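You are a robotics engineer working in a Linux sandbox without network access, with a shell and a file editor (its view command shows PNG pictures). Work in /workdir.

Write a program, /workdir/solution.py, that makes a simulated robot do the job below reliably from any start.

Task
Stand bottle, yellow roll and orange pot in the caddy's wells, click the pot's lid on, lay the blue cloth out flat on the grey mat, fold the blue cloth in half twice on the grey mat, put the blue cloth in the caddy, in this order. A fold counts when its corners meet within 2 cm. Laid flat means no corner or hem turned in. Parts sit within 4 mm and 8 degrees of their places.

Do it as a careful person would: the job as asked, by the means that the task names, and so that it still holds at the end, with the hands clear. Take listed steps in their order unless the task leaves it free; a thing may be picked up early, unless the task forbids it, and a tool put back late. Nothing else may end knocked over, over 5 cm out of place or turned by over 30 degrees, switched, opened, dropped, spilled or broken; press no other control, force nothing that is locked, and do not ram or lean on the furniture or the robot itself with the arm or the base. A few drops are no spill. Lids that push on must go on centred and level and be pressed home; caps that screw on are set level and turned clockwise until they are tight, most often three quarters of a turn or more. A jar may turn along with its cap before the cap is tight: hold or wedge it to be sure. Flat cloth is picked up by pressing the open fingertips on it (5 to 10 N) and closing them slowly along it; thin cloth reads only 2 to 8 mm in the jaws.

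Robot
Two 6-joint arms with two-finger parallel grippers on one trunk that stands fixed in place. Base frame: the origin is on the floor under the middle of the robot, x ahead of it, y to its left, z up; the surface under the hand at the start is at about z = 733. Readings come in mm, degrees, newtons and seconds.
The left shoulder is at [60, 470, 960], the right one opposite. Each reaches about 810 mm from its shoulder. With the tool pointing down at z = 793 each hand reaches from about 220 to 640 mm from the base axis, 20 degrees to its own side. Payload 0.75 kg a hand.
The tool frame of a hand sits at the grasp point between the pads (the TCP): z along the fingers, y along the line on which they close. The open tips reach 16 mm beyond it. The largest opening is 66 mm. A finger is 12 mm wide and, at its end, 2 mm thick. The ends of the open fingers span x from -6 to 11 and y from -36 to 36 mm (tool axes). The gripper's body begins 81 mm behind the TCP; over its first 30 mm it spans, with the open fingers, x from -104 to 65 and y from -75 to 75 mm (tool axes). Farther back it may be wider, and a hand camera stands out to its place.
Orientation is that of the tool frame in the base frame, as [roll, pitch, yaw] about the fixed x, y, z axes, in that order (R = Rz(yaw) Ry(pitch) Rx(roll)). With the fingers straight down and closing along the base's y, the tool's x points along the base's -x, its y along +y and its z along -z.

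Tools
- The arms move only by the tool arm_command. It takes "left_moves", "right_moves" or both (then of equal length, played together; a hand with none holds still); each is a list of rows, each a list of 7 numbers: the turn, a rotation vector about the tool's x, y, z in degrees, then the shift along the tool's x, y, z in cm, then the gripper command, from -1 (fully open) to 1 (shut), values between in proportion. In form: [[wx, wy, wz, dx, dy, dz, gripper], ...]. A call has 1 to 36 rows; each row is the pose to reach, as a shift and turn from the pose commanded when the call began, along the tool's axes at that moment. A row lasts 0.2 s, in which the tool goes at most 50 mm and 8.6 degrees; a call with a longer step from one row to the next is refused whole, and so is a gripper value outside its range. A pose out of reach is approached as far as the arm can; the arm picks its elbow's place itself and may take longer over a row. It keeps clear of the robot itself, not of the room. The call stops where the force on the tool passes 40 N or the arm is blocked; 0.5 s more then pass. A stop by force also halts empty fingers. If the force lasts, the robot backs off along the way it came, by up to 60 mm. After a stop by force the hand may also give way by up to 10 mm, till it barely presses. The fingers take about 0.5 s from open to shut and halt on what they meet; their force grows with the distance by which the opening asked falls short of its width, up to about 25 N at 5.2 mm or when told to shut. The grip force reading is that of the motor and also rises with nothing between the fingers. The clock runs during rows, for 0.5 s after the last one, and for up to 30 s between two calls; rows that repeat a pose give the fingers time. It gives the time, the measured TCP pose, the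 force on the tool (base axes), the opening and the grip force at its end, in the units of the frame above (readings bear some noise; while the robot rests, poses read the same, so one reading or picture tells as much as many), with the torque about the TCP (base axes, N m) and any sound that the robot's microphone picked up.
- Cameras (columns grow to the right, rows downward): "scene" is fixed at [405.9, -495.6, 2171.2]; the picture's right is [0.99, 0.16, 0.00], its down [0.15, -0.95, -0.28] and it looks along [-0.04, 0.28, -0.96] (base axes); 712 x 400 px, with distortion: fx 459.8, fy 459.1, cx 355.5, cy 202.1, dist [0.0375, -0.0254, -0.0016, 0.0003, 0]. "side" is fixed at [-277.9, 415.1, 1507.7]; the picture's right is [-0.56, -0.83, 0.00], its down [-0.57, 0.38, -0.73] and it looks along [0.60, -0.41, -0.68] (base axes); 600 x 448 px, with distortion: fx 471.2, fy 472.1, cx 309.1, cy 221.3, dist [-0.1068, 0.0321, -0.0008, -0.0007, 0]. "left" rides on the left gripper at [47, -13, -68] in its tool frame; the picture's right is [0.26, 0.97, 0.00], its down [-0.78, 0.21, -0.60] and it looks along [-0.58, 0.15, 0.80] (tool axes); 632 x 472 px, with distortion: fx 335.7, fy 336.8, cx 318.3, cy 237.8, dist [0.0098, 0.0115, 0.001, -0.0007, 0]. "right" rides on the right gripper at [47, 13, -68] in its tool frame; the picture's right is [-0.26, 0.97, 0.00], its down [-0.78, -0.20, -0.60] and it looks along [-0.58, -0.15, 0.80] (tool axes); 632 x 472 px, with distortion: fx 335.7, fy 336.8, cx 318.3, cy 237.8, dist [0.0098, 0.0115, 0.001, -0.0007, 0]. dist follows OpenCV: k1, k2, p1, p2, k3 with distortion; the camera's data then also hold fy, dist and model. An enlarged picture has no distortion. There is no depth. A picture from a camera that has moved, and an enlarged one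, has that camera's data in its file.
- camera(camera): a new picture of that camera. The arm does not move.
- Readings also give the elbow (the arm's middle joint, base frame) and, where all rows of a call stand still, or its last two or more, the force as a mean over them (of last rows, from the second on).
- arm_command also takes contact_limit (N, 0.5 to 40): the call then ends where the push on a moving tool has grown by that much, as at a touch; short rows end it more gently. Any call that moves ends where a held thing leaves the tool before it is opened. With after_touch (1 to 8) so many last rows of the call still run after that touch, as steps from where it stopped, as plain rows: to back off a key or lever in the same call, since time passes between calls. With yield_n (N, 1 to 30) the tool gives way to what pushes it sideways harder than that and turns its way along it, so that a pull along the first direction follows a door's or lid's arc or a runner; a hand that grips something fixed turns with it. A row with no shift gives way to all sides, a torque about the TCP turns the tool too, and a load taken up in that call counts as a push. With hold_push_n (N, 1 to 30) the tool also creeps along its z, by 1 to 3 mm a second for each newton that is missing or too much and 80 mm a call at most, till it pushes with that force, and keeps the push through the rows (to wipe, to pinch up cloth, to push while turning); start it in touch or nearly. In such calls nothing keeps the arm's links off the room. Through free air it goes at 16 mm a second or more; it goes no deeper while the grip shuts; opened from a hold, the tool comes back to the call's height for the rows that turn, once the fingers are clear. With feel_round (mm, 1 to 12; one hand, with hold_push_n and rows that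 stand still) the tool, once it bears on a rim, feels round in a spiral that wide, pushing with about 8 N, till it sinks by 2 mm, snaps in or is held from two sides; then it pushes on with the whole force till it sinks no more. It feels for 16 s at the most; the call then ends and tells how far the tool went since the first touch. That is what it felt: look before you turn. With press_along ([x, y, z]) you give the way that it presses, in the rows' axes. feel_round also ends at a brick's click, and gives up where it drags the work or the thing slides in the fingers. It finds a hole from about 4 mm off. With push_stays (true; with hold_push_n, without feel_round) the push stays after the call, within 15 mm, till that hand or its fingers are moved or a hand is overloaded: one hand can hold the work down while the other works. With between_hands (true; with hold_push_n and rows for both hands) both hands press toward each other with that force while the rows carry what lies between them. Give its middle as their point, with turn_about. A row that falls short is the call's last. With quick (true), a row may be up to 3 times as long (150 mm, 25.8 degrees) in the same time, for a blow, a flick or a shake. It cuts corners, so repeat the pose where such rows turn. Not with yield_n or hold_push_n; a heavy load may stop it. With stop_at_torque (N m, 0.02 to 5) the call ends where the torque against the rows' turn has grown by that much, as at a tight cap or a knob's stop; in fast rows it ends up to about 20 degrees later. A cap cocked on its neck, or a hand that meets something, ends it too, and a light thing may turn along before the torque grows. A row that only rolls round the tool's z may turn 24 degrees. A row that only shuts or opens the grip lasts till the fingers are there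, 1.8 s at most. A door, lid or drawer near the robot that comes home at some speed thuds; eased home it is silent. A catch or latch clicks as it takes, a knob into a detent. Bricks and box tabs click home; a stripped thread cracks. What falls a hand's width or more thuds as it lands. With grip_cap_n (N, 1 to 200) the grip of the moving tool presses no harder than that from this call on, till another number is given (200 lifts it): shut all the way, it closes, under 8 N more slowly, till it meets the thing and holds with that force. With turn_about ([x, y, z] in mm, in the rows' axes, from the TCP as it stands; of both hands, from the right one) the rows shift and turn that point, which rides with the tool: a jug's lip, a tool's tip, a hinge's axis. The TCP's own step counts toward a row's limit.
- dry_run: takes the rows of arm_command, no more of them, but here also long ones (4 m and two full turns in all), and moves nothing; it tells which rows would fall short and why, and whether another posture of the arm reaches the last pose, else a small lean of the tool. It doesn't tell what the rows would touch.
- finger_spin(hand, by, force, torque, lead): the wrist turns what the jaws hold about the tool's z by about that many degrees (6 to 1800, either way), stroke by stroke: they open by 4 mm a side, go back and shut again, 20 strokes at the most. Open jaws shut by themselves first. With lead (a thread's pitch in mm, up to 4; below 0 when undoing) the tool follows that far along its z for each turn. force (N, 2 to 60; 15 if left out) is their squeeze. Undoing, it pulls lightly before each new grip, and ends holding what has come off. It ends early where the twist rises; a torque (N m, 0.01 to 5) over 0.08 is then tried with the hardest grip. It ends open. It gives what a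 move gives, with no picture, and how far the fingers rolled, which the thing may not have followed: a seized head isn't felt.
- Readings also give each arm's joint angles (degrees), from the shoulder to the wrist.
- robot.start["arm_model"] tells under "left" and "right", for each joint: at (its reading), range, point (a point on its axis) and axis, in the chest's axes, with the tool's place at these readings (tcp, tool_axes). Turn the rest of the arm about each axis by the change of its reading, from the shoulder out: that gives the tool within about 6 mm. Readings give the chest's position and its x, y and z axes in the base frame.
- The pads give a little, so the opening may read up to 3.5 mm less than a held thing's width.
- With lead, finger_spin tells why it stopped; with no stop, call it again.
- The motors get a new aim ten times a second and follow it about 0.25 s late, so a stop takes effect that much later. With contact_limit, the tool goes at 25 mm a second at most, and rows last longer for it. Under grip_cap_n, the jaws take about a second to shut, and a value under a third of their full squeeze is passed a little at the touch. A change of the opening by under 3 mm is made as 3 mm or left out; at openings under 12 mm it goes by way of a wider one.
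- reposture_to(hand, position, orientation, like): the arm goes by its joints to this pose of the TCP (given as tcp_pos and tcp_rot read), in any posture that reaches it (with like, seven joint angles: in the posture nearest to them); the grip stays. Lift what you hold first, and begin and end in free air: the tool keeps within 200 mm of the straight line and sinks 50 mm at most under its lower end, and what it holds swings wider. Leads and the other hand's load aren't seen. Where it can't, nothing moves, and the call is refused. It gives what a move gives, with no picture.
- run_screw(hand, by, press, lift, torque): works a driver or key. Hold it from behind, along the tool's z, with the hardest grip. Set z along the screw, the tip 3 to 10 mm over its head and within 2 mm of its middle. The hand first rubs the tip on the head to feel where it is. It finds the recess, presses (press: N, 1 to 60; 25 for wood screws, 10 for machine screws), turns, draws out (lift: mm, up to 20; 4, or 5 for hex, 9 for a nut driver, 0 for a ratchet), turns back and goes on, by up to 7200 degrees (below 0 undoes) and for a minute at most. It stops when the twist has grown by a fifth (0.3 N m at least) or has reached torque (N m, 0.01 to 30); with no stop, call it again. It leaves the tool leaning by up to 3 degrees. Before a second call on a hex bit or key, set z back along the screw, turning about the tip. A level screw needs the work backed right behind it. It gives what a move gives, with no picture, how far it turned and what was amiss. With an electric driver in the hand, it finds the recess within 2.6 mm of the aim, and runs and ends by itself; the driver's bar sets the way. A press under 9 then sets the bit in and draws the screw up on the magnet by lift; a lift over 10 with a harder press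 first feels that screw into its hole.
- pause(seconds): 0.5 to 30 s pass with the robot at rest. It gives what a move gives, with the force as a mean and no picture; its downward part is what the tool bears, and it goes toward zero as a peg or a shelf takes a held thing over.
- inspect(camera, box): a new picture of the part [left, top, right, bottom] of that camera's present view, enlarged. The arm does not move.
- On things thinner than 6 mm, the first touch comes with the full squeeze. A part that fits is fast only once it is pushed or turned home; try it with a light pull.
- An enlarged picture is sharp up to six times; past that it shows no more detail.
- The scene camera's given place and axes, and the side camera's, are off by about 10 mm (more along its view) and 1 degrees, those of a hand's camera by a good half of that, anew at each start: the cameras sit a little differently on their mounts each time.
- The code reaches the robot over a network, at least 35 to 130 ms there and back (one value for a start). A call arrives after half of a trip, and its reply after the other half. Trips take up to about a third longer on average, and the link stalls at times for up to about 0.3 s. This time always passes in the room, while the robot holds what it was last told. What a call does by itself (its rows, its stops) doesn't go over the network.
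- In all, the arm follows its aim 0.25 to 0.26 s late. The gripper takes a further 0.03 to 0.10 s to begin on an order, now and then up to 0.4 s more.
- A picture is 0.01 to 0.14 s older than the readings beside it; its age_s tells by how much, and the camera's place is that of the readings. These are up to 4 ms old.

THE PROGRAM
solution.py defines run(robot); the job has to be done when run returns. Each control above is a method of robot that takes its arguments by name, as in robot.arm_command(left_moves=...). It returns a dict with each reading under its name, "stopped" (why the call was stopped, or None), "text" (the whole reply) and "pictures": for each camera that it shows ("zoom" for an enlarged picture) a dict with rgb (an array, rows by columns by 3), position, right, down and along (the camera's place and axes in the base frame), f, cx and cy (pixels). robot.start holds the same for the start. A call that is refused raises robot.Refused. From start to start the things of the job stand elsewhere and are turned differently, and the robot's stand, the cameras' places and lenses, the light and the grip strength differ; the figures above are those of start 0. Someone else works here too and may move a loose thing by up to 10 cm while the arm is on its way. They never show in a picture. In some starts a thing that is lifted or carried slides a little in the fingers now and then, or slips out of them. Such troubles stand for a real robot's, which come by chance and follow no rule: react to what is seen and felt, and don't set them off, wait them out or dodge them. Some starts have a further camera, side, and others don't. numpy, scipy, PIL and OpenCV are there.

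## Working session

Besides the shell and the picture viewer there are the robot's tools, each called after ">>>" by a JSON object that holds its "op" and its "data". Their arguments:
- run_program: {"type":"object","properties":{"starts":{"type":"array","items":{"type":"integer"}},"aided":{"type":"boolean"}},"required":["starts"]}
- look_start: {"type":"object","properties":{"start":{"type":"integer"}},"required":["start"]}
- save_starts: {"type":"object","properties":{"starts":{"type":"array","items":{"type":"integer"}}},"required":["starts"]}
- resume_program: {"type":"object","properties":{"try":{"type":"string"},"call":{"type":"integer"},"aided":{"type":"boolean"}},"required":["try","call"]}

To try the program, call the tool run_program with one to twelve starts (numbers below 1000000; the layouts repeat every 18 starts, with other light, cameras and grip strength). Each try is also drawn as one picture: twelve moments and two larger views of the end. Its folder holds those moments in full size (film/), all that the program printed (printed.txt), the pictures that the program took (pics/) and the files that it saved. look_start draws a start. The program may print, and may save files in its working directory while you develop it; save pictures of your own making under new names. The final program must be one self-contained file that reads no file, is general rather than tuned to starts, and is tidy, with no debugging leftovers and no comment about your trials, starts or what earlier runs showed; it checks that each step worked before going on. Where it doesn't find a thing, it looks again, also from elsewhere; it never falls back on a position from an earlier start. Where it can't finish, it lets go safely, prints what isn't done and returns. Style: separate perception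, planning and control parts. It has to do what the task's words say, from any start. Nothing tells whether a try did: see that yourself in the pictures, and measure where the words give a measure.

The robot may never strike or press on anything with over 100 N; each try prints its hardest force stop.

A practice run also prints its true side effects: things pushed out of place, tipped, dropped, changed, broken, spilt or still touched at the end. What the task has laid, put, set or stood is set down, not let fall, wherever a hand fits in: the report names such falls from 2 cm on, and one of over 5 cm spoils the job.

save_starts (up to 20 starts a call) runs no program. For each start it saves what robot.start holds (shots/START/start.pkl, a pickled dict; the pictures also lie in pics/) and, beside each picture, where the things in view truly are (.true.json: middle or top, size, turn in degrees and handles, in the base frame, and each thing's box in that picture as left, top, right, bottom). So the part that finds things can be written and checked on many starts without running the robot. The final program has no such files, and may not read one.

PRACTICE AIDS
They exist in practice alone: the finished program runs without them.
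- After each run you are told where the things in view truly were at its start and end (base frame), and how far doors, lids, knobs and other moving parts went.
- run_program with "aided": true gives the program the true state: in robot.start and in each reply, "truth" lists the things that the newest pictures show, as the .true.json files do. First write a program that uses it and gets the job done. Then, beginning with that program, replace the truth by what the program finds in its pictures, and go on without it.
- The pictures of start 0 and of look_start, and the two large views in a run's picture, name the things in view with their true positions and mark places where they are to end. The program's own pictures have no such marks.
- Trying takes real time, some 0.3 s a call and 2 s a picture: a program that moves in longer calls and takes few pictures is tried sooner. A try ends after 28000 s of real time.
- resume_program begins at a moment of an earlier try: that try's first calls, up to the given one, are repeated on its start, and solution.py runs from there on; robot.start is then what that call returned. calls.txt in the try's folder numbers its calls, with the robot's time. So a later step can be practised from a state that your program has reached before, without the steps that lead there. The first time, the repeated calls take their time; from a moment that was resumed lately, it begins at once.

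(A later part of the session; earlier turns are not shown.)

```bash
cd /workdir && cat src/90_job.py && cat dev/multi.py && cat build.py
```

```text
# =============================================================================
# The job
# =============================================================================

def let_go(rig):
    """Set down whatever the hands hold where it is, and take them away."""
    for arm in rig.arms:
        arm.start_afresh(arm.command)
        if ClothHands.holds(arm):
            down = shifted(arm.aim, UP * (CLOTH_Z + 5 - arm.tips[2]))
            rig.go(arm, within_reach(arm, down), speed=60, contact_limit=12)
            rig.set_opening([arm], min(arm.opening + 25, FULL_OPENING), pressing=True)
    park(rig)


def pack_caddy(rig, undone):
    """Do the steps in their order, striking each off the list once it is seen to be done."""
    table = Table(rig, calibrate(rig))
    stower = Stower(rig, table)
    table.survey()
    for part in PARTS:
        stower.stow(part)
        undone.remove(part.name)
    ClothWork(rig, table).pack()
    undone.remove("cloth")
    table.survey()
    for part in PARTS:
        undone.append(part.name)
        stower.stow(part)
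        undone.remove(part.name)


def run(robot):
    rig, undone = Rig(robot), [part.name for part in PARTS] + ["cloth"]
    try:
        pack_caddy(rig, undone)
        print("The caddy is packed")
    except Exception as trouble:
        print(f"Stopped: {trouble}. Not in the caddy as asked: {', '.join(undone)}")
        try:
            let_go(rig)
        except robot.Refused as refusal:
            print(f"The hands could not be taken away: {refusal}")
exec(open('/workdir/dev/cw.py').read())
import json
_run=run; _cal=calibrate; TURNS=20; ROUNDS=3; LATE=2300
def rec(kind,**k):
    with open('rec.jsonl','a') as f: f.write(json.dumps(dict(kind=kind,n=SHOT['rig'].robot.n,round=SHOT.get('round'),**{a:np.asarray(b).round(1).tolist() if isinstance(b,np.ndarray) else b for a,b in k.items()}))+'\n')
def run(robot):
    robot=Spy(robot); g=globals(); t0=time.time()
    def cal(rig):
        mat=_cal(rig); watch_cloth(rig,mat); SHOT['rig']=rig; SHOT['M']=mat; return mat
    g['calibrate']=cal
    TC=lambda: true_corners(SHOT['rig'],SHOT['M'])[0]
    def T(kind,**k): robot.camera(camera='scene'); rec(kind,C=TC(),tips=np.array([a.tips for a in SHOT['rig'].arms]),open=[a.opening for a in SHOT['rig'].arms],**k)
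    def look_rec(w,kind,**k):
        q=Quad(w.look()); rec(kind,C=TC(),quad=q.corners,view=SHOT['name'],blunt=q.blunt,wav=float(q.waviness),**k); return q
    old=Fold.aim_again
    def aim(s,cloth):
        was=s.target.copy(); old(s,cloth); log('     aim',(s.target-was).round().tolist()); os.remove('a_%s.png'%SHOT['name'])
        rec('drawn',C=TC(),target=s.target,tips=np.array([a.tips for a in SHOT['rig'].arms]),open=[a.opening for a in SHOT['rig'].arms],layers=s.layers,edges=np.array([p.jaws.edge for p in s.pinches]),source=s.source,way=float(s.way))
    Fold.aim_again=aim
    wrap_log(None,'find_corner',lambda r,v,*a:save_view(v,'c_%03d'%robot.n))
    wrap_log(ClothWork,'_follow',lambda r,w,f,bar:(robot.n,r.tolist(),f.lifts))
    rel=ClothHands.release
    def release(h,arms,along,*a):
        f=SHOT.pop('fold',None); s=SHOT.pop('stowing',None)
        if f:
            c=f.target.mean(0); hw=norm(f.target[0]-f.target[1])/2+35
            C=plan_shot(h.rig,SHOT['M'],c-(180,hw),c+(40,hw),'held'); rec('held',C=C,target=f.target,tips=np.array([a.tips for a in arms]),lifts=f.lifts,layers=f.layers,view='w_%03d'%robot.n)
        if s: T('in',way=float(s.way),lean=int(s.lean),place=s.places[-1])
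        rel(h,arms,along,*a)
        if f: T('released',layers=f.layers)
        if s: T('let')
    ClothHands.release=release
    fo=ClothWork._fold
    def _fold(w,f): SHOT['fold']=f; return fo(w,f)
    ClothWork._fold=_fold
    def folded(w,sides):
        kind={(HALF_SIDE,CLOTH_SIDE):'fold1',(CLOTH_SIDE,HALF_SIDE):'turned'}.get(sides,'fold2')
        q=look_rec(w,kind); C=TC(); d=np.sort([norm(a-b) for a,b in itertools.combinations(C,2)]); gap=d[-1] if kind=='fold2' else d[1]
        log('RESULT',kind,'%.0f'%gap,'judged',is_folded(q,sides)); return q if gap<(32 if kind=='fold2' else 24) else None
    ClothWork._folded=folded
    sw=ClothHands.stow
    def stow(h,s): SHOT['stowing']=s; return sw(h,s)
    ClothHands.stow=stow
    sl=ClothHands.slide
    def slide(h,stops,opening=0.0):
        sl(h,stops,opening)
        if opening: T('shoved',goal=apply(stops[-1][h.rig.right],TIPS))
    ClothHands.slide=slide
    cs=cloth_share
    def share(v,P):
        r=cs(v,P); T('check',share=r,view='p_%03d'%robot.n,across=len(P)<500); return r
    g['cloth_share']=share
    pn=ClothHands.pinch
    def pinch(h,ps,*a):
        r=pn(h,ps,*a); rec('pinch',ok=bool(r),view=SHOT['name'],ps=[dict(arm=p.arm.name,edge=p.jaws.edge.tolist(),way=p.jaws.way.tolist(),depth=p.jaws.depth,yaw=float(p.yaw),lean=int(p.lean),got=SHOT['got'].get(p.arm.name)) for p in ps]); return r
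    ClothHands.pinch=pinch
    lo=Rig.lift_off
    def lift_off(r,poses): lo(r,poses); SHOT.setdefault('got',{}).update({a.name:a.opening for a in poses})
    Rig.lift_off=lift_off
    def pack(w):
        for n in range(ROUNDS):
            try:
                SHOT['round']=n; SHOT['folding']=0; keep_state(w.rig,w.table,'heap%d'%n); q=w.spread(TURNS); keep_state(w.rig,w.table,'flat%d'%n); SHOT['folding']=1
                rec('flat',C=TC(),quad=q.corners,view=SHOT['name'],open=true_corners(w.rig,w.mat)[1])
                q=w.fold_twice(q)
                if q:
                    keep_state(w.rig,w.table,'folded%d'%n); r=w.stow(q); q=look_rec(w,'stowed',caddy=w.table.caddy.pose.round(3).tolist(),ok=bool(r))
                    log('RESULT stow %.0f'%max(norm(a-b) for a,b in itertools.combinations(TC(),2)),r,'overhang %.0f'%overhang(q.cloth,w.table.caddy))
            except Mishap as m: log('Stopped: MISHAP',m)
            if time.time()-t0>LATE: break
    ClothWork.pack=pack
    pc=pack_caddy
    def pk(*a):
        try: pc(*a)
        except Exception:
            import traceback; log(traceback.format_exc()); raise
    g['pack_caddy']=pk
    _run(robot); log('END',robot.n,round(time.time()-t0))
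import glob,sys
src=''.join(open(f).read() for f in sorted(glob.glob('/workdir/src/*.py')))
open('/workdir/dev/sol.py','w').write(src)
if len(sys.argv)>1:
    src+=open('/workdir/dev/hooks.py').read()+open(sys.argv[1]).read()
open('/workdir/solution.py','w').write(src.rstrip()+'\n')
```

```bash
cd /workdir && sed -n 1,340p src/45_cloth_planning.py
```

```text
# =============================================================================
# Planning: holds on the cloth
# =============================================================================

HALF_SIDE = CLOTH_SIDE / 2
FLAP = 14.0
HEM_DEPTH = 18.0
CORNER_INSET = 16.0
SWEEP = 20.0
NO_PLAN = (np.inf, None)


def cheapest(plans):
    """Of (cost, plan) pairs, the one that costs least."""
    return min(plans, key=lambda plan: plan[0], default=NO_PLAN)


def by_cost(plans):
    return sorted(plans, key=lambda plan: plan[0])


def tips_pose(tips, yaw, lean):
    pose = hand_pose(tips, yaw, lean)
    return shifted(pose, -pose[:3, :3] @ TIPS)


def holding_pose(arm, tips, yaw, lean, obstacles):
    """The hand with its tips at the point, leaning out as far as the arm's length and the wall ask."""
    outward = heading(arm.kinematics.azimuth(tips))
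    for more in range(0, 91, 2):
        pose = tips_pose(tips, yaw, lean + more * outward)
        if arm.kinematics.reaches(pose, 14) and obstacles.wall_clearance(apply(pose, HAND_BODY)) > 10:
            return pose
    return within_reach(arm, tips_pose(tips, yaw, lean + 60 * outward))


class Jaws:
    """How the fingertips take the cloth at a point of its edge, closing along the given way.

    The inner finger pins the cloth at the anchor. The outer one, rolled down to the mat, meets the edge
    and then rises with it, so that the hem stands up between the pads as a flap and makes no loop.
    """

    THICKNESS = 2.3
    DRAWN_BACK = 22.0
    SWEPT = ((-12, -22), (6, 22))

    def __init__(self, edge, way, depth):
        self.edge, self.way, self.inward, self.depth = edge, way, way, depth
        self.anchor, self.opening = edge + depth * way, depth + 13

    @property
    def held(self):
        """The point of the cloth that comes to be at the fingertips."""
        return self.edge + FLAP * self.way

    def middle(self, opening):
        return self.anchor - self.way * opening / 2

    def level(self, opening):
        """The roll that has one finger on the cloth and the other on the mat."""
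        return min(13.0, math.degrees(math.atan2(self.THICKNESS, opening + 2)))

    def roll(self, opening):
        return np.interp(self.depth - opening, (2, 7, self.depth - 7, self.depth),
                         (self.level(max(opening, self.depth - 2)), -6, -6, 6))

    def swept(self):
        """Points of the mat that are bare once the hem has been lifted and drawn back."""
        patch = plan_grid(*self.SWEPT, 1.0).reshape(-1, 2)
        return apply(plan_pose(self.anchor, bearing(self.inward), CLOTH_Z), at_height(patch, 0))


class AcrossJaws(Jaws):
    """Level jaws that close on a point from both sides, and raise a ridge that runs inward from it."""

    DRAWN_BACK = 32.0
    SWEPT = ((15, -38), (33, -18))

    def __init__(self, point, inward, opening):
        super().__init__(point, inward, 0.0)
        self.way, self.opening = left_of(inward), opening

    @property
    def held(self):
        return self.anchor

    def middle(self, opening):
        return self.anchor

    def roll(self, opening):
        return 0.0


class WadJaws(Jaws):
    """Jaws that gather all layers at the closed corner of the folded cloth."""

    THICKNESS = 4.35

    def roll(self, opening):
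        return self.level(opening)


class CombJaws(Jaws):
    """Jaws that open instead: the inner finger pins the cloth, and the outer one strokes out what is turned in."""

    def __init__(self, dent, point, way):
        super().__init__(point + dent * way, way, dent + 8)
        self.opening = min(2 * dent + 24, 62)

    def roll(self, opening):
        return -math.degrees(math.atan2(1.2, max(opening, 8) + 2))


class Pinch:
    """One hand's way of putting the jaws on the cloth."""

    def __init__(self, arm, jaws, yaw, lean):
        self.arm, self.jaws, self.yaw, self.lean = arm, jaws, yaw, lean

    def pose(self, z=CLOTH_Z, opening=None):
        jaws = self.jaws
        opening = jaws.opening if opening is None else opening
        return tips_pose(at_height(jaws.middle(opening), z), self.yaw,
                         self.lean * heading(self.yaw) + jaws.roll(opening) * jaws.way)

    def closing_pose(self, opening):
        """The pose to aim at while pressing and closing: a pressing arm gives way along its reach and its lean."""
        drift = 6 * heading(self.arm.kinematics.azimuth(at_height(self.jaws.anchor, 0))) + 0.3 * self.lean * heading(self.yaw)
        closed = np.clip(2.5 - 2.5 * opening / self.jaws.opening, 0, 1)
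        return shifted(self.pose(CLOTH_Z + 5, opening), at_height(-closed * drift, 0))

    def lifted_pose(self):
        return shifted(self.pose(CLOTH_Z + 42, 0), at_height(self.jaws.DRAWN_BACK * self.jaws.inward, 0))

    def is_possible(self, obstacles):
        poses = [self.pose(CLOTH_Z - 10, width) for width in (self.jaws.opening, 9, 0)] + [self.pose(CLOTH_Z + 40)]
        return (all(self.arm.kinematics.reaches(pose, 10) for pose in poses)
                and all(obstacles.hand_clearance(self.pose(CLOTH_Z, width), width + 10) > 5 for width in (self.jaws.opening, 0))
                and trunk_clearance(poses[0]) > 0)


def hem_jaws(cloth, point, along, depth=HEM_DEPTH):
    """Ways to set the jaws across the hem at the point, each with its cost."""
    inward = left_of(along) * np.sign(left_of(along) @ (cloth.centre - point))
    ways = [(turn, heading(bearing(inward) + turn)) for turn in (0, 15, -15, 30, -30)]
    return [(0.8 * abs(turn), Jaws(cloth.entry(point, way), way, depth)) for turn, way in ways]


def tip_jaws(cloth, tip, misses):
    return hem_jaws(cloth, tip.point, left_of(tip.inward), HEM_DEPTH + 1 + 3 * misses)


def plan_pinches(arm, jaws_plans, facing, obstacles, most=40):
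    """The cheapest pinches that the arm can make with such jaws, upright and facing that way if it may be."""
    plans = [(cost + 0.2 * abs(lean) + 0.012 * lean ** 2 + 0.15 * abs(wrap(yaw - facing)), Pinch(arm, jaws, yaw, lean))
             for cost, jaws in jaws_plans for yaw in (bearing(jaws.way) + 90, bearing(jaws.way) - 90)
             for lean in range(-36, 41, 4)]
    return list(itertools.islice((plan for plan in by_cost(plans) if plan[1].is_possible(obstacles)), most))


def plan_pair(lefts, rights, serves=lambda pinches: True):
    """The cost and the pinches of the cheapest pair that leaves room between the hands and serves its purpose."""
    pairs = by_cost((left[0] + right[0], (left[1], right[1])) for left in lefts for right in rights)
    roomy = (pair for pair in pairs if room_between([pinch.pose() for pinch in pair[1]]) > 10)
    return next((pair for pair in itertools.islice(roomy, 25) if serves(pair[1])), NO_PLAN)


class Bar:
    """The edge by which one hand or both carry the cloth. Its way is square to it, with the left hand on its left."""

    CHANGES = range(-16, 29, 4)

    def __init__(self, pinches, obstacles, way=None):
        self.pinches, self.obstacles = pinches, obstacles
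        self.arms = [pinch.arm for pinch in pinches]
        first, last = pinches[0].jaws.held, pinches[-1].jaws.held
        self.middle, self.length = (first + last) / 2, norm(last - first)
        self.way = bearing(last - first) + 90 if way is None else way
        self.room = np.inf

    def _hand(self, pinch, middle, z, way, change):
        """A hand's pose, leaning in by so much more than it did when it pinched, and how far it clears the table's things."""
        inward, turn = pinch.arm.side * heading(way - 90), wrap(pinch.yaw - self.way)
        lean = pinch.lean * heading(way + turn) + change * inward
        pose = holding_pose(pinch.arm, at_height(middle - self.length / 2 * inward, z), way + turn, lean, self.obstacles)
        return pose, self.obstacles.hand_clearance(pose, 30)

    def poses(self, middle, z, way, beyond=0.0):
        """The hands' poses, in a posture that also serves so far on along the way; the least room is noted."""
        shift, hands, best = beyond * heading(way), {}, (-np.inf, None)
        for changes in sorted(itertools.product(self.CHANGES, repeat=len(self.arms)), key=lambda c: np.dot(c, c)):
            for key in set(zip(self.pinches, changes)) - set(hands):
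                hands[key] = self._hand(key[0], middle + shift, z, way, key[1])
            poses, rooms = zip(*(hands[key] for key in zip(self.pinches, changes)))
            if min(rooms) > best[0]:
                best = max(best, (min(*rooms, room_between(poses) - 4), poses), key=lambda plan: plan[0])
            if best[0] > 8:
                break
        self.room = min(self.room, best[0])
        return {arm: shifted(pose, -at_height(shift, 0)) for arm, pose in zip(self.arms, best[1])}


def raised(stop, shift):
    return {arm: shifted(pose, shift) for arm, pose in stop.items()}


# =============================================================================
# Planning: spreading the cloth
# =============================================================================

def flat_place(mat):
    """Where the middle of the spread cloth is to lie: within reach, clear of the wall, a side near both arms."""
    return mat.point(np.clip(445 - mat.centre[0], -22, 12), 22 if mat.centre[1] > 0 else -8)


def is_flat(quad, leeway):
    """Whether the outline is the whole cloth's; a leeway of 1 lets slight wrinkles pass."""
    return (quad.lengths.min() > CLOTH_SIDE - 7 - 5 * leeway and quad.skew < 4.5 + 4 * leeway
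            and quad.blunt.max() < 6 + 2 * leeway and quad.waviness < 6 + 2 * leeway and quad.cloth.spread > 0.95)


def is_on_mat(cloth, mat):
    return np.abs(mat.local(cloth.outline)).max() < MAT_SIDE / 2


class Lay:
    """One turn at spreading: the cloth is pinched, hung up and laid down along a way, its lower edge trailing."""

    def __init__(self, kind, end, way, drop, drag, longest=0.0, backwards=False):
        self.kind, self.end, self.way, self.drop, self.longest = kind, end, way, drop, longest
        self.along = heading(way + 180 * backwards)
        self.start, self.top = end - (drop + drag) * self.along, MAT_Z + drop + 25
        self.pinches = None

    def by(self, pinches):
        self.pinches = pinches
        return self if pinches else None

    def lifting(self, bar):
        """Up till the cloth hangs clear, and only then across."""
        over = np.array([min(bar.middle[0], 470), bar.middle[1]])
        return [bar.poses(bar.middle, 880, bar.way), bar.poses(over, self.top, bar.way + wrap(self.way - bar.way) / 2),
                bar.poses(self.start, self.top, self.way)]

    def landing(self, bar):
        return bar.poses(self.end, MAT_Z + 6, self.way, SWEEP * (self.along @ heading(self.way)))

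    def stops(self, bar):
        touching, last = self.start + 65 * self.along, self.landing(bar)
        stops = [(self.start, self.top), (self.start, self.top - 15), (touching, self.top - 45),
                 ((touching + self.end) / 2 - 5 * self.along, MAT_Z + self.drop / 2 - 6)]
        return [bar.poses(xy, z, self.way) for xy, z in stops] + [raised(last, at_height(-14 * self.along, 6)), last]

    def is_possible(self, pinches, obstacles):
        bar = Bar(pinches, obstacles)
        self.landing(bar)
        return bar.room > 3


class SpreadPlanner:
    """Chooses the next turn from the cloth's outline.

    Trailed by any point, a cloth ends in a true corner. Laid by its head and by a point beside that
    corner, it lies in two unequal halves, and the greater one shows a whole hem. Laid by a hem it is spread.
    Deep pinches would crease it and a pull across the threads would skew it, so there are none.
    """

    def __init__(self, arms, mat):
        self.arms, self.mat = arms, mat
        self.kinds, self.best, self.stalled, self.misses, self.combed = [None], 0.0, 0, 0, []

    def plan_combing(self, quad, obstacles):
        """A stroke over a corner or hem that is turned in and has had none since the cloth was laid, or None."""
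        for dent, point, way in quad.dents():
            if 6 < dent < 30 and all(norm(point - done) > 50 for done in self.combed):
                self.combed.append(point)
                jaws = [(0.0, CombJaws(dent, point, way))]
                stroke = cheapest(plan for arm in self.arms for plan in plan_pinches(arm, jaws, bearing(way), obstacles, 1))[1]
                if stroke:
                    return stroke
        return None

    def plan(self, cloth, obstacles):
        self.cloth, self.obstacles, last = cloth, obstacles, self.kinds[-1]
        if last == "side" and not self.misses:
            self.stalled = 0 if cloth.spread > self.best + 0.03 else self.stalled + (1 if cloth.spread > 0.85 else 3)
        self.best = max(self.best, cloth.spread)
        choices = []
        if self.stalled < 6 and self.misses < 3:
            if cloth.spread > 0.6 or last == "slant":
                choices.append(self._by_side)
            if last in ("tip", "slant", "side") and self.kinds[-2:] != ["slant", "slant"]:
                choices.append(self._by_slant)
        for choice in choices + [self._by_tip, self._by_face]:
            lay = choice()
            if lay:
                return lay
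        raise Failure("the cloth lies out of both hands' reach")

    def note(self, lay, held):
        self.misses = 0 if held else self.misses + 1
        if held:
            self.kinds.append(lay.kind)
            self.combed = []
            if lay.kind != "side":
                self.best, self.stalled = 0.0, 0

    def _pair(self, lay, holds):
        """The cost and the pinches for the lay, from two holds: each a point with its ways to set the jaws."""
        left, right = sorted(holds, key=lambda hold: -hold[0][1])
        return plan_pair(*(plan_pinches(arm, jaws, bearing(other[0] - point), self.obstacles)
                           for arm, (point, jaws), other in zip(self.arms, (left, right), (right, left))),
                         lambda pinches: lay.is_possible(pinches, self.obstacles))

    def _sides(self):
        """Pairs of corners between which a whole hem may run, each with the doubt about it."""
        cloth, sides = self.cloth, []
        for first, last in itertools.permutations(cloth.corners(150), 2):
            length, along = norm(last.point - first.point), unit(last.point - first.point)
            outside = (first.point - cloth.between(first, last)) @ left_of(along)
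            crooked = np.abs(outside if cloth.spread > 0.75 else np.concatenate([outside[:50], outside[-50:], outside / 3])).max()
            if 225 < length < CLOTH_SIDE + 20 and crooked < 30:
                doubt = sum(0.5 * max(abs(corner.angle - 90) - 15, 0) for corner in (first, last))
                doubt += 0.3 * abs(CLOTH_SIDE - length) + 0.7 * crooked
                if doubt < 25 or cloth.spread > 0.6:
                    sides.append((doubt + 0.2 * abs(wrap(bearing(along) + 90)), (first.point, last.point)))
        return by_cost(sides)

    def _by_side(self):
        """Laid forwards, the cloth is turned over, and a corner that was turned under comes to lie on top."""
        tucked = self.combed and Quad(self.cloth).blunt.max() > 8
        best, backwards = NO_PLAN, self.stalled % 2 == 0 and self.cloth.spread > 0.75 and not tucked
        end = flat_place(self.mat) + (HALF_SIDE - FLAP) * heading(self.mat.yaw + 180 * backwards)
        for doubt, (first, last) in self._sides():
            if doubt < best[0]:
                length, inset = norm(last - first), CORNER_INSET * unit(last - first)
                longest = 0.0 if length > CLOTH_SIDE - 14 else min(CLOTH_SIDE + 8, length + 45) - 2 * CORNER_INSET
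                lay = Lay("side", end, self.mat.yaw, CLOTH_SIDE - FLAP, 45, longest, backwards)
                cost, pinches = self._pair(lay, [(point, hem_jaws(self.cloth, point, unit(inset)))
```

```bash
cd /workdir && sed -n 340,662p src/45_cloth_planning.py
```

```text
                cost, pinches = self._pair(lay, [(point, hem_jaws(self.cloth, point, unit(inset)))
                                                 for point in (first + inset, last - inset)])
                best = cheapest([best, (cost + doubt, lay.by(pinches))])
        return best[1]

    def _by_slant(self):
        """By a point far along a hem from a true corner, and by the end of the cloth opposite that corner."""
        cloth, best, slants = self.cloth, NO_PLAN, []
        for corner, sense in itertools.product(cloth.corners(125), (1, -1)):
            hem, head = cloth.straight(corner, sense)[:150], cloth.farthest_from(corner.point)
            span = norm(head.point - corner.point)
            trailed = self.kinds[-1] != "tip" or corner.point[1] < head.point[1]
            if trailed and corner.angle > 55 and len(hem) > 55 and span > 275:
                doubt = 0.6 * max(abs(corner.angle - 90) - 8, 0) + 0.4 * (150 - len(hem)) + 0.3 * max(380 - span, 0)
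                slants.append((doubt, (hem, head)))
        for doubt, (hem, head) in by_cost(slants):
            if doubt < best[0]:
                lay = Lay("slant", flat_place(self.mat) + (95, 30), 0.0, 265, 60)
                cost, pinches = self._pair(lay, [(hem[-12], hem_jaws(cloth, hem[-12], unit(hem[-1] - hem[8]))),
                                                 (head.point, tip_jaws(cloth, head, self.misses))])
                best = cheapest([best, (cost + doubt, lay.by(pinches))])
        return best[1]

    def _by_tip(self):
        """By the tip that looks most like a true corner; the right hand only brings the cloth into the left one's reach."""
        cloth = self.cloth
        tips = cloth.corners() + [cloth.corner_at(index) for index in range(0, len(cloth.outline), 60)]
        for arm in self.arms:
            plans = by_cost((cost + 0.6 * abs(tip.angle - 85) + 0.2 * tip.point[1], pinch) for tip in tips for cost, pinch in
                            plan_pinches(arm, tip_jaws(cloth, tip, self.misses), bearing(tip.inward), self.obstacles, 1))
            pinches = [pinch for _, pinch in plans[:1 + self.misses // 2]][-1:]
            if pinches and arm.side > 0:
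                return Lay("tip", np.array([390.0, min(self.mat.centre[1] + 430, 400)]), 90.0, 400, 105).by(pinches)
            if pinches:
                return self._fetching(pinches)
        return None

    def _fetching(self, pinches):
        return Lay("fetch", np.array([400.0, self.mat.centre[1] + 60]), 90.0, 260, 0).by(pinches)

    def _by_face(self):
        """From within its outline, where no hem can be reached."""
        cloth = self.cloth
        spots = [spot for spot in (cloth.centre + plan_grid((-90, -90), (91, 91), 30)).reshape(-1, 2) if cloth.depth(spot) > 18]
        jaws = [(0.3 * norm(spot - cloth.centre), AcrossJaws(spot, heading(way), 34.0))
                for spot in spots for way in range(30 * self.misses, 30 * self.misses + 180, 60)]
        plans = [plan for arm in self.arms for plan in plan_pinches(arm, jaws, 0.0, self.obstacles, 1)]
        return self._fetching([cheapest(plans)[1]]) if plans else None


# =============================================================================
# Planning: folding the cloth
# =============================================================================

def near_edge(mat):
    """How near to the robot cloth may lie on the mat with room for the hands before it."""
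    return max(mat.centre[0] - 165, 295)


class Fold:
    """Both hands take the near side by its ends, draw the cloth in, and turn that side over on to the far one.

    Layers that have met don't slide on each other, so the arch's height decides where the crease comes to lie.
    Sides and lifts are kept as pairs: for the left hand's end, then for the right hand's.
    """

    # Stops of the arch, by the layers held: how far before the target side the tips are, and how high.
    ARCHES = {1: ((132, 114), (90, 96), (53, 63), (28, 32), (13, 8)),
              2: ((132, 118), (90, 99), (53, 66), (28, 35), (14, 11))}
    DRAWN = (208, 140)
    INSIDE = 2.0

    def __init__(self, quad, layers, mat):
        self.quad, self.layers = quad, layers
        self.source, self.target = np.array(quad.side(3)), np.array(quad.side(1)[::-1])
        self.across = unit(self.target.mean(0) - self.source.mean(0))
        self.target += self.across * (near_edge(mat) + 10 + HALF_SIDE - self.target[:, 0].mean())
        self.lifts, self.pinches = np.zeros(2), None

    def plan(self, arms, obstacles):
        """Choose the pinches, the hands of the second fold with their slim sides together; whether there are any."""
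        along, choices, second = unit(self.source[1] - self.source[0]), [], self.layers == 2
        for end, (arm, corner, inward) in enumerate(zip(arms, self.source, (along, -along))):
            jaws = hem_jaws(self.quad.cloth, corner + CORNER_INSET * inward, inward)
            pinches = plan_pinches(arm, jaws, bearing(inward) + 180 * second, obstacles)
            choices.append([(cost * (2 - end), pinch) for cost, pinch in pinches])
        self.pinches = plan_pair(*choices, lambda pinches: self._is_possible(Bar(pinches, obstacles)))[1]
        return self.pinches is not None

    def _is_possible(self, bar):
        self.drawing_stops(bar), self.arch_stops(bar)
        return bar.room > 3

    @property
    def way(self):
        return bearing(self.target[1] - self.target[0]) + 90

    def outward(self, end):
        return unit(self.target[end] - self.target[1 - end])

    def _over_target(self, bar):
        """Where the bar's middle belongs on the target side; the second fold is reckoned from its open, left end alone."""
        edge = np.mean([pinch.jaws.edge for pinch in bar.pinches], 0)
        places = [self.target[end] - (edge - self.source[end]) @ unit(self.source[1 - end] - self.source[end]) * self.outward(end)
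                  for end in (0, 1)]
        return places[0] if self.layers == 2 else np.mean(places, 0) - self.INSIDE * self.outward(0)

    def drawing_stops(self, bar):
        back, height = self.DRAWN
        return [bar.poses(bar.middle, MAT_Z + 70, bar.way),
                bar.poses(self._over_target(bar) - back * self.across, MAT_Z + height, bar.way)]

    def arch_stops(self, bar):
        arch, stops = self.ARCHES[self.layers], []
        for back, height in arch:
            last = height == arch[-1][1]
            poses = bar.poses(self._over_target(bar) - back * self.across, MAT_Z + height, self.way, SWEEP * last)
            rises = self.lifts * (not last) * height / arch[0][1]
            stops.append({arm: shifted(poses[arm], rise * UP) for arm, rise in zip(bar.arms, rises)})
        return stops

    def plan_combing(self, arms, obstacles):
        """Strokes that lay the cloth's own corners down again where the jaws have left them curled."""
        strokes = []
        for end in range(3 - self.layers):
            way = -unit(self.outward(end) + heading(self.way))
            plans = plan_pinches(arms[end], [(0.0, CombJaws(16.0, self.target[end], way))], bearing(-self.outward(end)), obstacles, 1)
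            strokes += [stroke for _, stroke in plans]
        return strokes

    def aim_again(self, cloth):
        """Take the target side from the outline of what still lies on the mat, where that shows it whole."""
        along = unit(self.target[1] - self.target[0])
        side = cloth.line_near(self.target[0] + 25 * along, self.target[1] - 25 * along, 45)
        corners = []
        for point in self.target:
            point = crossing(side, (point, self.across))
            corners.append(crossing(side, cloth.line_near(point - 15 * self.across, point - 55 * self.across, 35)))
        if (abs(norm(corners[1] - corners[0]) - norm(self.target[1] - self.target[0])) < 20
                and all(abs(cloth.depth(corner)) < 12 for corner in corners)):
            self.target = np.array(corners)

    def follow(self, offsets):
        """Move the target's ends by what the hands' cameras saw: so far ahead and so far outward."""
        self.target = self.target + [ahead * heading(self.way) + out * self.outward(end)
                                     for end, (ahead, out) in enumerate(np.nan_to_num(offsets))]


def is_folded(quad, sides):
    """Whether the outline is that of even layers with such a length along x and along y."""
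    excess = quad.lengths - np.tile(sides, 2)
    return -9 < excess.min() and excess.max() < 11 and quad.blunt.max() < 13 and quad.waviness < 10 and quad.skew < 8


def is_packed(quad):
    """Whether the outline is still that of the twice folded cloth, after it has been handled."""
    return 0.21 < quad.cloth.spread < 0.3 and quad.blunt.max() < 18 and quad.waviness < 14


class Turn:
    """Both hands slide the half-folded cloth a quarter round, which brings its left end before the robot."""

    def __init__(self, arms, quad, goal, obstacles):
        self.arms, self.obstacles = arms, obstacles
        self.start, self.goal, self.yaws, self.lean = quad.corners.mean(0), goal, (0, 0), 0
        self.yaw = bearing(quad.corners[0] - quad.corners[3]) + 90
        self.angle = 91 - self.yaw
        far = np.clip(550 - goal[0], 35, 75)
        self.spots = (142 - far / 2, -far)

    def poses(self, share):
        yaw, middle = self.yaw + share * self.angle, self.start + share * (self.goal - self.start)
        poses = {}
        for arm, spot, turn in zip(self.arms, self.spots, self.yaws):
            tips = at_height(middle + spot * (1 + 0.02 * share) * heading(yaw + 90), CLOTH_Z)
            poses[arm] = holding_pose(arm, tips, yaw + turn, self.lean * heading(arm.kinematics.azimuth(tips)), self.obstacles)
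        return poses

    def stops(self, count=25):
        return [self.poses(share) for share in np.linspace(0, 1, count)]

    def _cost(self, stance):
        self.yaws, self.lean = stance
        stops = self.stops(5)
        room = min(min(room_between(list(stop.values())), *(self.obstacles.hand_clearance(pose, 0) for pose in stop.values()),
                       *map(trunk_clearance, stop.values())) for stop in stops)
        wound = [np.array([arm.kinematics.wound_yaw(stop[arm]) for stop in stops]) for arm in self.arms]
        lean = max(norm(yaw_and_lean(pose)[1]) for stop in stops for pose in stop.values())
        return np.inf if room < 5 or np.abs(np.diff(wound)).max() > 90 else lean + self.lean - min(room, 20)

    def plan(self):
        """Choose how the hands stand to the cloth; whether they can make the turn."""
        stances = itertools.product(itertools.product(range(0, 360, 90), repeat=2), (8, 18))
        cost, (self.yaws, self.lean) = cheapest((self._cost(stance), stance) for stance in stances)
        return cost < np.inf


def plan_turn(arms, quad, mat, obstacles):
    """A turn to the place nearest to the robot's middle that leaves room for the second fold."""
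    def serves(middle):
        strip = Cloth(middle + rectangle(HALF_SIDE, HALF_SIDE / 2))
        return Fold(Quad(strip), 2, mat).plan(arms, obstacles)

    for y in (0, 15, 30, 45, 60, -15):
        goal = np.array([near_edge(mat) + HALF_SIDE + 5, y])
        turn = Turn(arms, quad, goal, obstacles)
        if abs(y - mat.centre[1]) < 95 and serves(goal - (0, 12)) and turn.plan():
            return turn
    return None


# =============================================================================
# Planning: laying the folded cloth in the tray
# =============================================================================

class Route:
    """A way to tow the folded cloth by its closed corner, low over the table and the rim, into the tray.

    Left to hang, the layers would part. Towed, the cloth trails like a cart, so the way has to bend gently.
    A route's figures are the cloth's middle and bearing at the start, two points that shape the way, and the
    bearing at the end. Many routes are weighed at once, with points of the plan as complex numbers.
    """

    HELD = 73.0
    WHEELBASE = 115.0

    def __init__(self, figures, caddy):
        x, y, first, *shape, last = np.transpose(figures)
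        self.figures, self.caddy, self.last = figures, caddy, np.radians(last)
        self.tray = complex(*caddy.point(TRAY_CENTRE)[:2])
        ends = (x + 1j * y + self.HELD * np.exp(1j * np.radians(first)), self.tray + (self.HELD + 8) * np.exp(1j * self.last))
        share = np.linspace(0, 1, 25)[:, None]
        points = (ends[0], ends[0] + shape[0] + 1j * shape[1], ends[1] + shape[2] + 1j * shape[3], ends[1])
        self.tips = sum(math.comb(3, k) * share ** k * (1 - share) ** (3 - k) * point for k, point in enumerate(points))
        ways = [np.radians(first)]
        for step in np.diff(self.tips, axis=0):
            ways.append(ways[-1] + (step * np.exp(-1j * ways[-1])).imag / self.WHEELBASE)
        self.ways = np.array(ways)
        self.middles = self.tips - self.HELD * np.exp(1j * self.ways)

    def _beside(self, point):
        """How far the point lies outside the cloth, all along the way."""
        local = (point - self.middles) * np.exp(-1j * (self.ways + np.pi / 4))
        return np.maximum(np.abs(local.real), np.abs(local.imag)) - HALF_SIDE / 2

    def costs(self, arm, obstacles):
        def beyond(value, limit):
            return np.maximum(value - limit, 0) ** 2

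        steps, mat = np.diff(self.tips, axis=0), obstacles.mat
        reach = self.tips - complex(*arm.kinematics.shoulder[:2])
        far = self.middles.real + HALF_SIDE / 2 ** 0.5 * np.maximum(np.abs(np.cos(self.ways)), np.abs(np.sin(self.ways)))
        per_mm = (2 + 0.05 * beyond(np.degrees(np.abs(np.angle(steps * np.exp(-1j * self.ways[:-1])))), 38)
                  + (0.05 * beyond(far - mat.centre[0], MAT_SIDE / 2 + WALL_BEYOND_MAT - 10)
                     + 0.01 * beyond(mat.centre[0] - self.middles.real, 160) + 0.05 * beyond(-self.tips.real, -255)
                     + 0.002 * beyond(np.abs(reach), 600))[1:])
        cramped = beyond(-np.abs(self.tips[0] - self.tray), -165)
        for part in PARTS[:3]:
            well = complex(*self.caddy.seat(part)[:2])
            per_mm += 0.05 * beyond(-self._beside(well), -part.radius - 12)[1:]
            cramped += beyond(-np.abs(self.tips[0] - well), -part.radius - 112)
        askew = np.degrees(self.ways[-1]) - bearing(self.caddy.pose[:2, 0])
        along = reach[0] * np.exp(-1j * self.ways[0])
        lean = (np.abs(along.imag) - np.sqrt(np.maximum(575 ** 2 - along.real ** 2, 0))) / 4
        return ((per_mm * np.abs(steps)).sum(0) / 100 + beyond(np.degrees(np.abs(self.ways[-1] - self.last)), 0)
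                + 0.06 * beyond(np.abs(askew % 90 - 45), 5) + 0.03 * beyond(lean, 0) + beyond(np.abs(along.real), 570)
                + 0.05 * cramped)


def plan_route(arm, caddy, obstacles, middle, way, free):
    """The cost and the best route from the cloth's place or, if it is free to be shoved, from any place on the mat."""
    mat = obstacles.mat

    def costs(figures):
        shoving = 0.02 * np.hypot(*(figures[:2].T - middle).T) + 0.1 * np.abs(figures[2] - way)
        return Route(figures.T, caddy).costs(arm, obstacles) + shoving

    start = [(value, value) for value in (*middle, way)]
    if free:
        start = [(near_edge(mat) + 75, mat.centre[0] + 105), (mat.centre[1] - 80, mat.centre[1] + 60), (-140, -20)]
    best = differential_evolution(costs, start + [(-330, 330)] * 4 + [(-230, 60)], popsize=30, maxiter=150, tol=0.002,
                                  seed=0, polish=False, vectorized=True, updating="deferred")
    return best.fun, Route(best.x[None], caddy)


def plan_shove(arm, middle, way, route, obstacles):
    """Stops for open fingertips that slide the cloth from its place to the route's start, or None."""
    goal, angle = route.figures[0, :2], np.clip(route.figures[0, 2] - way, -40, 40)
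    marks = np.linspace((*middle, -angle / 2), (*goal, angle / 2), 3 + int(max(norm(goal - middle) / 10, abs(angle) / 3)))
    yaws = arm.kinematics.azimuth(goal) + marks[:, 2]
    for lean in range(0, 41, 4):
        poses = [tips_pose(at_height(mark, CLOTH_Z + 3), yaw, lean * heading(yaw)) for mark, yaw in zip(marks, yaws)]
        if all(arm.kinematics.reaches(shifted(pose, 20 * UP), 14) and obstacles.hand_clearance(pose, 58) > 5 for pose in poses):
            return [{arm: pose} for pose in poses]
    return None


def plan_tow(arm, cloth, corner, route, obstacles):
    """The pinch on the closed corner and the hand's stops along the route, or None."""
    inward = -heading(route.figures[0, 2])
    jaws = WadJaws(cloth.entry(corner, inward), inward, 30.0)
    pinches = [pinch for _, pinch in plan_pinches(arm, [(0.0, jaws)], bearing(inward) - 90, obstacles)
               if abs(wrap(pinch.yaw - bearing(inward) + 90)) < 1]
    if not pinches:
        return None
    left = np.append(np.cumsum(np.abs(np.diff(route.tips[::-1, 0])))[::-1], 0)
    heights = FLOOR_Z + np.interp(left, (0, 12, 45, 110, left[0] - 40, left[0]), (9, 20, 36, 46, 46, 28))
    leans = [np.zeros(2)] + [size * heading(way) for size in (10, 20, 30) for way in range(0, 360, 45)]
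    lean, stops = pinches[0].lean * heading(pinches[0].yaw), []
    for tips, height, way in zip(route.tips[:, 0], heights, np.degrees(route.ways[:, 0])):
        poses = [holding_pose(arm, np.array([tips.real, tips.imag, height]), way + 90, one, obstacles) for one in leans]
        pose = min(poses, key=lambda pose: norm(yaw_and_lean(pose)[1]) + 0.7 * norm(yaw_and_lean(pose)[1] - lean)
                   - 6 * min(obstacles.hand_clearance(pose, 16), trunk_clearance(pose), 7))
        lean = yaw_and_lean(pose)[1]
        stops.append({arm: pose})
    return pinches[0], stops


def overhang(cloth, caddy):
    """How far the cloth's outline goes beyond the tray's floor."""
    return np.abs(apply(inverse(caddy.pose), at_height(cloth.outline, 0))[:, :2] - TRAY_CENTRE).max() - TRAY_HALF
```

```bash
cd /workdir && cat src/30_cloth_sight.py src/60_setup.py src/00_head.py
```

```text
# =============================================================================
# Perception: the cloth's outline
# =============================================================================

CLOTH_SIDE = 293.0
CLOTH_Z = 735.0


class Corner:
    """A point of an outline, with the ways that the outline goes on from it."""

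    def __init__(self, index, point, ahead, behind):
        self.index, self.point = index, point
        self.angle = (bearing(behind) - bearing(ahead)) % 360
        self.inward = heading(bearing(ahead) + self.angle / 2)


class Cloth:
    """The cloth as it shows from above: its outline runs anticlockwise, a point every mm."""

    def __init__(self, outline):
        closed = np.concatenate([outline, outline[:1]])
        gone = np.concatenate([[0], np.cumsum(np.linalg.norm(np.diff(closed, axis=0), axis=1))])
        self.outline = np.stack([np.interp(np.arange(0, gone[-1]), gone, closed[:, k]) for k in (0, 1)], 1)
        moments = cv2.moments(self.outline.astype(np.float32))
        self.centre = np.array([moments["m10"], moments["m01"]]) / moments["m00"]
        self.spread = moments["m00"] / CLOTH_SIDE ** 2

    def depth(self, xy):
        """How far the point lies inside the outline."""
        return cv2.pointPolygonTest(self.outline.astype(np.float32), (float(xy[0]), float(xy[1])), True)

    def entry(self, xy, way):
        """Where the line through xy enters the cloth."""
        steps = np.arange(-25.0, 40.0)
        inside = [self.depth(xy + step * way) > 0 for step in steps]
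        return xy + steps[np.argmax(inside)] * way if any(inside) else xy

    def corner_at(self, index, span=30):
        near = self.outline[(index + np.arange(-span, span + 1)) % len(self.outline)]
        ahead, behind = (unit(part.mean(0) - near[span]) for part in (near[-span // 2:], near[:span // 2]))
        return Corner(index, near[span], ahead, behind)

    def corners(self, widest=135.0, span=22):
        """The outline's points, sharpest first."""
        ahead, behind = (np.roll(self.outline, shift, 0) - self.outline for shift in (-span, span))
        angles = np.degrees(np.arctan2(*behind.T[::-1]) - np.arctan2(*ahead.T[::-1])) % 360
        angles = ndimage.gaussian_filter1d(angles, 1.5, mode="wrap")
        sharpest = (angles == ndimage.minimum_filter1d(angles, span + 1, mode="wrap")) & (angles < widest)
        return sorted((self.corner_at(index) for index in np.flatnonzero(sharpest)), key=lambda corner: corner.angle)

    def between(self, first, last):
        """The outline from one corner on to another."""
        return np.roll(self.outline, -first.index, 0)[:(last.index - first.index) % len(self.outline) + 1]

    def straight(self, corner, sense):
        """The outline from a corner on, anticlockwise for a sense of 1, as far as it runs straight."""
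        points = self.outline[(corner.index + sense * np.arange(int(CLOTH_SIDE))) % len(self.outline)]
        for count in range(30, len(points), 3):
            if np.abs((points[8:count] - points[8]) @ left_of(unit(points[count] - points[8]))).max() > 4.5:
                break
        return points[:count - 6]

    def farthest_from(self, point):
        return self.corner_at(np.linalg.norm(self.outline - point, axis=1).argmax())

    def line_near(self, start, end, within):
        """A point and the direction of the straight line that best fits the outline beside a stretch."""
        along, offsets = unit(end - start), self.outline - start
        beside = (np.abs(offsets @ along - norm(end - start) / 2) < norm(end - start) / 2)
        beside &= np.abs(offsets @ left_of(along)) < within
        if beside.sum() < 10:
            return start, along
        line = cv2.fitLine(self.outline[beside].astype(np.float32), cv2.DIST_HUBER, 1.5, 0.01, 0.01).ravel()
        return line[2:].astype(float), line[:2] * np.sign(line[:2] @ along)


def crossing(first, second):
    (a, along_a), (b, along_b) = first, second
    slant = along_a @ left_of(along_b)
    return a + along_a * ((b - a) @ left_of(along_b)) / slant if abs(slant) > 0.1 else (a + b) / 2


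class Quad:
    """Four straight sides fitted to an outline; the corners run anticlockwise from the near right one."""

    def __init__(self, cloth):
        self.cloth = cloth
        box = cv2.boxPoints(cv2.minAreaRect(cloth.outline.astype(np.float32))).astype(float)
        corners = np.array(sorted(box, key=lambda corner: (bearing(corner - box.mean(0)) + 180) % 360))
        self.corners = np.roll(corners, -corners.sum(1).argmin(), 0)
        for within in (45, 25, 15):
            lines = [cloth.line_near(a + 0.12 * (b - a), b + 0.12 * (a - b), within)
                     for a, b in map(self.side, range(4))]
            self.corners = np.array([crossing(lines[k - 1], lines[k]) for k in range(4)])
        self.corners = np.array([self._sharpened(k) for k in range(4)])
        self.lengths = np.array([norm(b - a) for a, b in map(self.side, range(4))])
        ways = [bearing(b - a) for a, b in map(self.side, range(4))]
        self.skew = max(abs(wrap(ways[k] - ways[k - 1] - 90)) for k in range(4))
        self.blunt = np.array([-cloth.depth(corner) for corner in self.corners])
        self.waviness = max(abs(cloth.depth(point)) for k in range(4) for point in np.linspace(*self.side(k), 21)[2:-2])

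    def side(self, k):
        """Side 0 is the right one, 1 the far one, 2 the left one and 3 the near one."""
        return self.corners[k % 4], self.corners[(k + 1) % 4]

    def dents(self):
        """Where the outline falls short of each corner and each side: by how much, the point and the way in."""
        dents = [(blunt, corner, unit(self.corners.mean(0) - corner)) for blunt, corner in zip(self.blunt, self.corners)]
        for a, b in map(self.side, range(4)):
            point = min(np.linspace(a, b, 21)[2:-2], key=self.cloth.depth)
            dents.append((-self.cloth.depth(point), point, left_of(unit(b - a))))
        return dents

    def _sharpened(self, k):
        """The corner where the ends of its two sides would meet, unless a part of it is missing."""
        corner = self.corners[k]
        ways = [unit(self.corners[(k + step) % 4] - corner) for step in (1, -1)]
        nearer = crossing(*[self.cloth.line_near(corner + 22 * way, corner + 75 * way, 15) for way in ways])
        return nearer if norm(nearer - corner) < 9 else corner


def cloth_field(view):
    """An image that is over 1 on the blue cloth, in light and shade alike."""
    image = balanced(view)
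    return (image[..., 2] - image[..., 0]) / (image[..., 2] + 0.04) * (colour_field(view, "blue") > 0.3) / 0.36


def find_corner(view, near, ahead, outward, z=CLOTH_Z):
    """How far a corner's hem lies ahead of the point and its side outward of it; nan for what doesn't show."""
    steps = np.arange(-45.0, 45.0, 0.5)
    pixels = view.project(at_height(near + steps[:, None, None] * ahead + steps[:, None] * outward, z))
    shown = view.shows(pixels)
    blue = ndimage.binary_opening(shown & (sample(cloth_field(view), pixels) > 1), iterations=2)

    def border(blue, shown, start, end):
        last = len(steps) - 1 - blue[::-1].argmax(0)
        bare = shown[np.minimum(last + 4, len(steps) - 1), np.arange(len(steps))] & (last < len(steps) - 4)
        good = blue.any(0) & bare & (steps > start) & (steps < end)
        return float(np.median(steps[last[good]])) if good.sum() > 6 else np.nan

    side = border(blue.T, shown.T, -12, 12)
    hem = border(blue, shown, np.nan_to_num(side) - 40, np.nan_to_num(side) - 6)
    return np.array([hem, border(blue.T, shown.T, hem - 13, hem - 3)])


def cloth_share(view, points):
    """The share of the points that the picture shows on blue cloth."""
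    pixels = view.project(points)
    shown = view.shows(pixels)
    return float((sample(cloth_field(view), pixels)[shown] > 1).mean()) if shown.any() else 0.0


def find_cloth(view, low, high, z=CLOTH_Z):
    """The largest blue patch of the part of the plan, or None."""
    plan, grid = plan_image(view, cloth_field(view), low, high, 1.0, z)
    patches, count = ndimage.label(ndimage.binary_opening(plan > 1, iterations=2))
    sizes = np.bincount(patches.ravel(), minlength=2)[1:]
    if sizes.max() < 0.08 * CLOTH_SIDE ** 2:
        return None
    patch = ndimage.binary_dilation(patches == sizes.argmax() + 1, iterations=3, mask=plan > 1)
    fine = cv2.resize(cv2.GaussianBlur(patch.astype(np.float32), (0, 0), 1.0), None, fx=3, fy=3)
    contours = cv2.findContours((fine > 0.45).astype(np.uint8), cv2.RETR_EXTERNAL, cv2.CHAIN_APPROX_NONE)[0]
    outline = grid[0, 0] + (max(contours, key=len)[:, 0, ::-1] - 1) / 3
    outline = ndimage.gaussian_filter1d(outline, 2.0, axis=0, mode="wrap")
    return Cloth(outline if cv2.contourArea(outline.astype(np.float32), True) > 0 else outline[::-1])


# =============================================================================
# Control: getting ready
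# =============================================================================

def park_pose(arm):
    """Folded back over the robot's own stand, out of the fixed cameras' way."""
    return hand_pose([150.0, arm.side * 215.0, 1010.0], -arm.side * 75.0)


def park(rig, arms=None):
    goals = {arm: park_pose(arm) for arm in arms or rig.arms if pose_gap(arm.aim, park_pose(arm))[0] > 30}
    if goals and not rig.travel(goals):
        rig.travel(goals)
    for arm, goal in goals.items():
        if arm.twisted:
            rig.reposture(arm, goal)


def gauge_poses(arm, mat):
    """Poses, as varied as the work's, from which the hand's camera sees the mat's edges."""
    poses = []
    for x, y, z, yaw, lean, towards in ((-150, 150, 985, 0, 0, 0), (-70, 200, 930, -75, 5, 0),
                                        (-30, 120, 880, -115, 25, -20), (-10, 40, 950, 0, 30, 10),
                                        (-90, 10, 900, 75, 15, -20), (-140, 60, 850, 35, 0, 0)):
        position = at_height(mat.point(x, arm.side * y), z)
        azimuth = arm.kinematics.azimuth(position)
        pose = hand_pose(position, azimuth + arm.side * yaw, lean * heading(azimuth + arm.side * towards))
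        while arm.kinematics.slack(pose) < 25:
            pose = shifted(pose, at_height(-10 * heading(azimuth), 0))
        poses.append(pose)
    return poses


def calibrate(rig):
    """Find the mat, and gauge both arms and the fixed cameras on it."""
    park(rig)
    mat = find_mat(rig.overview())
    if mat is None:
        raise Failure("the grey mat was not found")
    gauges = []
    for arm in rig.arms:
        glimpses = []
        for pose in gauge_poses(arm, mat):
            rig.go(arm, pose, speed=200, opening=FULL_OPENING, rest=2)
            glimpses.append(rig.glimpse(arm))
        park(rig, [arm])
        gauges.append(ArmGauge(arm.kinematics, arm.mount, glimpses))
    mounts, mat, shares = fit_arms(gauges, mat)
    if min(shares) < 0.5:
        raise Failure("the arms could not be gauged on the mat")
    for arm, mount in zip(rig.arms, mounts):
        arm.mount, arm.aim = mount, arm.pose
    for camera, whole in list(rig.fixed_views.items()):
        view = rig.close_up(np.concatenate([mat.corners + d for d in at_height(rectangle(35, 35), 0)]), camera)
        rough = find_mat(view)
        fit = rough and fit_fixed_camera(view, rough, 40.0)
        if fit:
            whole.pose = mat.pose @ inverse(fit[1].pose) @ fit[0]
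        elif camera == "scene":
            raise Failure("the scene camera could not be gauged on the mat")
        else:
            del rig.fixed_views[camera]
    return mat


"""Pack the cleaning caddy.

The bottle, the roll and the pot are stood in their wells, the lid is clicked on,
and the cloth is spread on the mat, folded twice and laid in the caddy's tray.
Lengths are in mm, angles in degrees, forces in N.
"""
import itertools
import math

import cv2
import numpy as np
from scipy import ndimage
from scipy.optimize import differential_evolution, least_squares
from scipy.spatial.transform import Rotation

TABLE_Z = 730.0
MAT_Z = 733.0
MAT_SIDE = 370.0
TIP_REACH = 16.0
TIPS = np.array([1.1, 0.0, TIP_REACH])
PADS = np.array([1.1, 0.0, 8.0])
FULL_OPENING = 66.0
# Cuts through a finger, in tool axes: z, least and greatest x, least and greatest distance from the jaw's face.
FINGER_SECTIONS = ((TIP_REACH, -4, 6.2, 0, 2), (1, -9.3, 9.1, 0.5, 9.5), (-14, -14.5, 12, 1, 17),
                   (-30, -20.5, 15, 2, 23), (-45, -26, 18, 3, 28))


class Failure(Exception):
    """A step that could not be done."""


class Mishap(Exception):
    """Something isn't where it was, or has left the hand: look again and go on from there."""
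```

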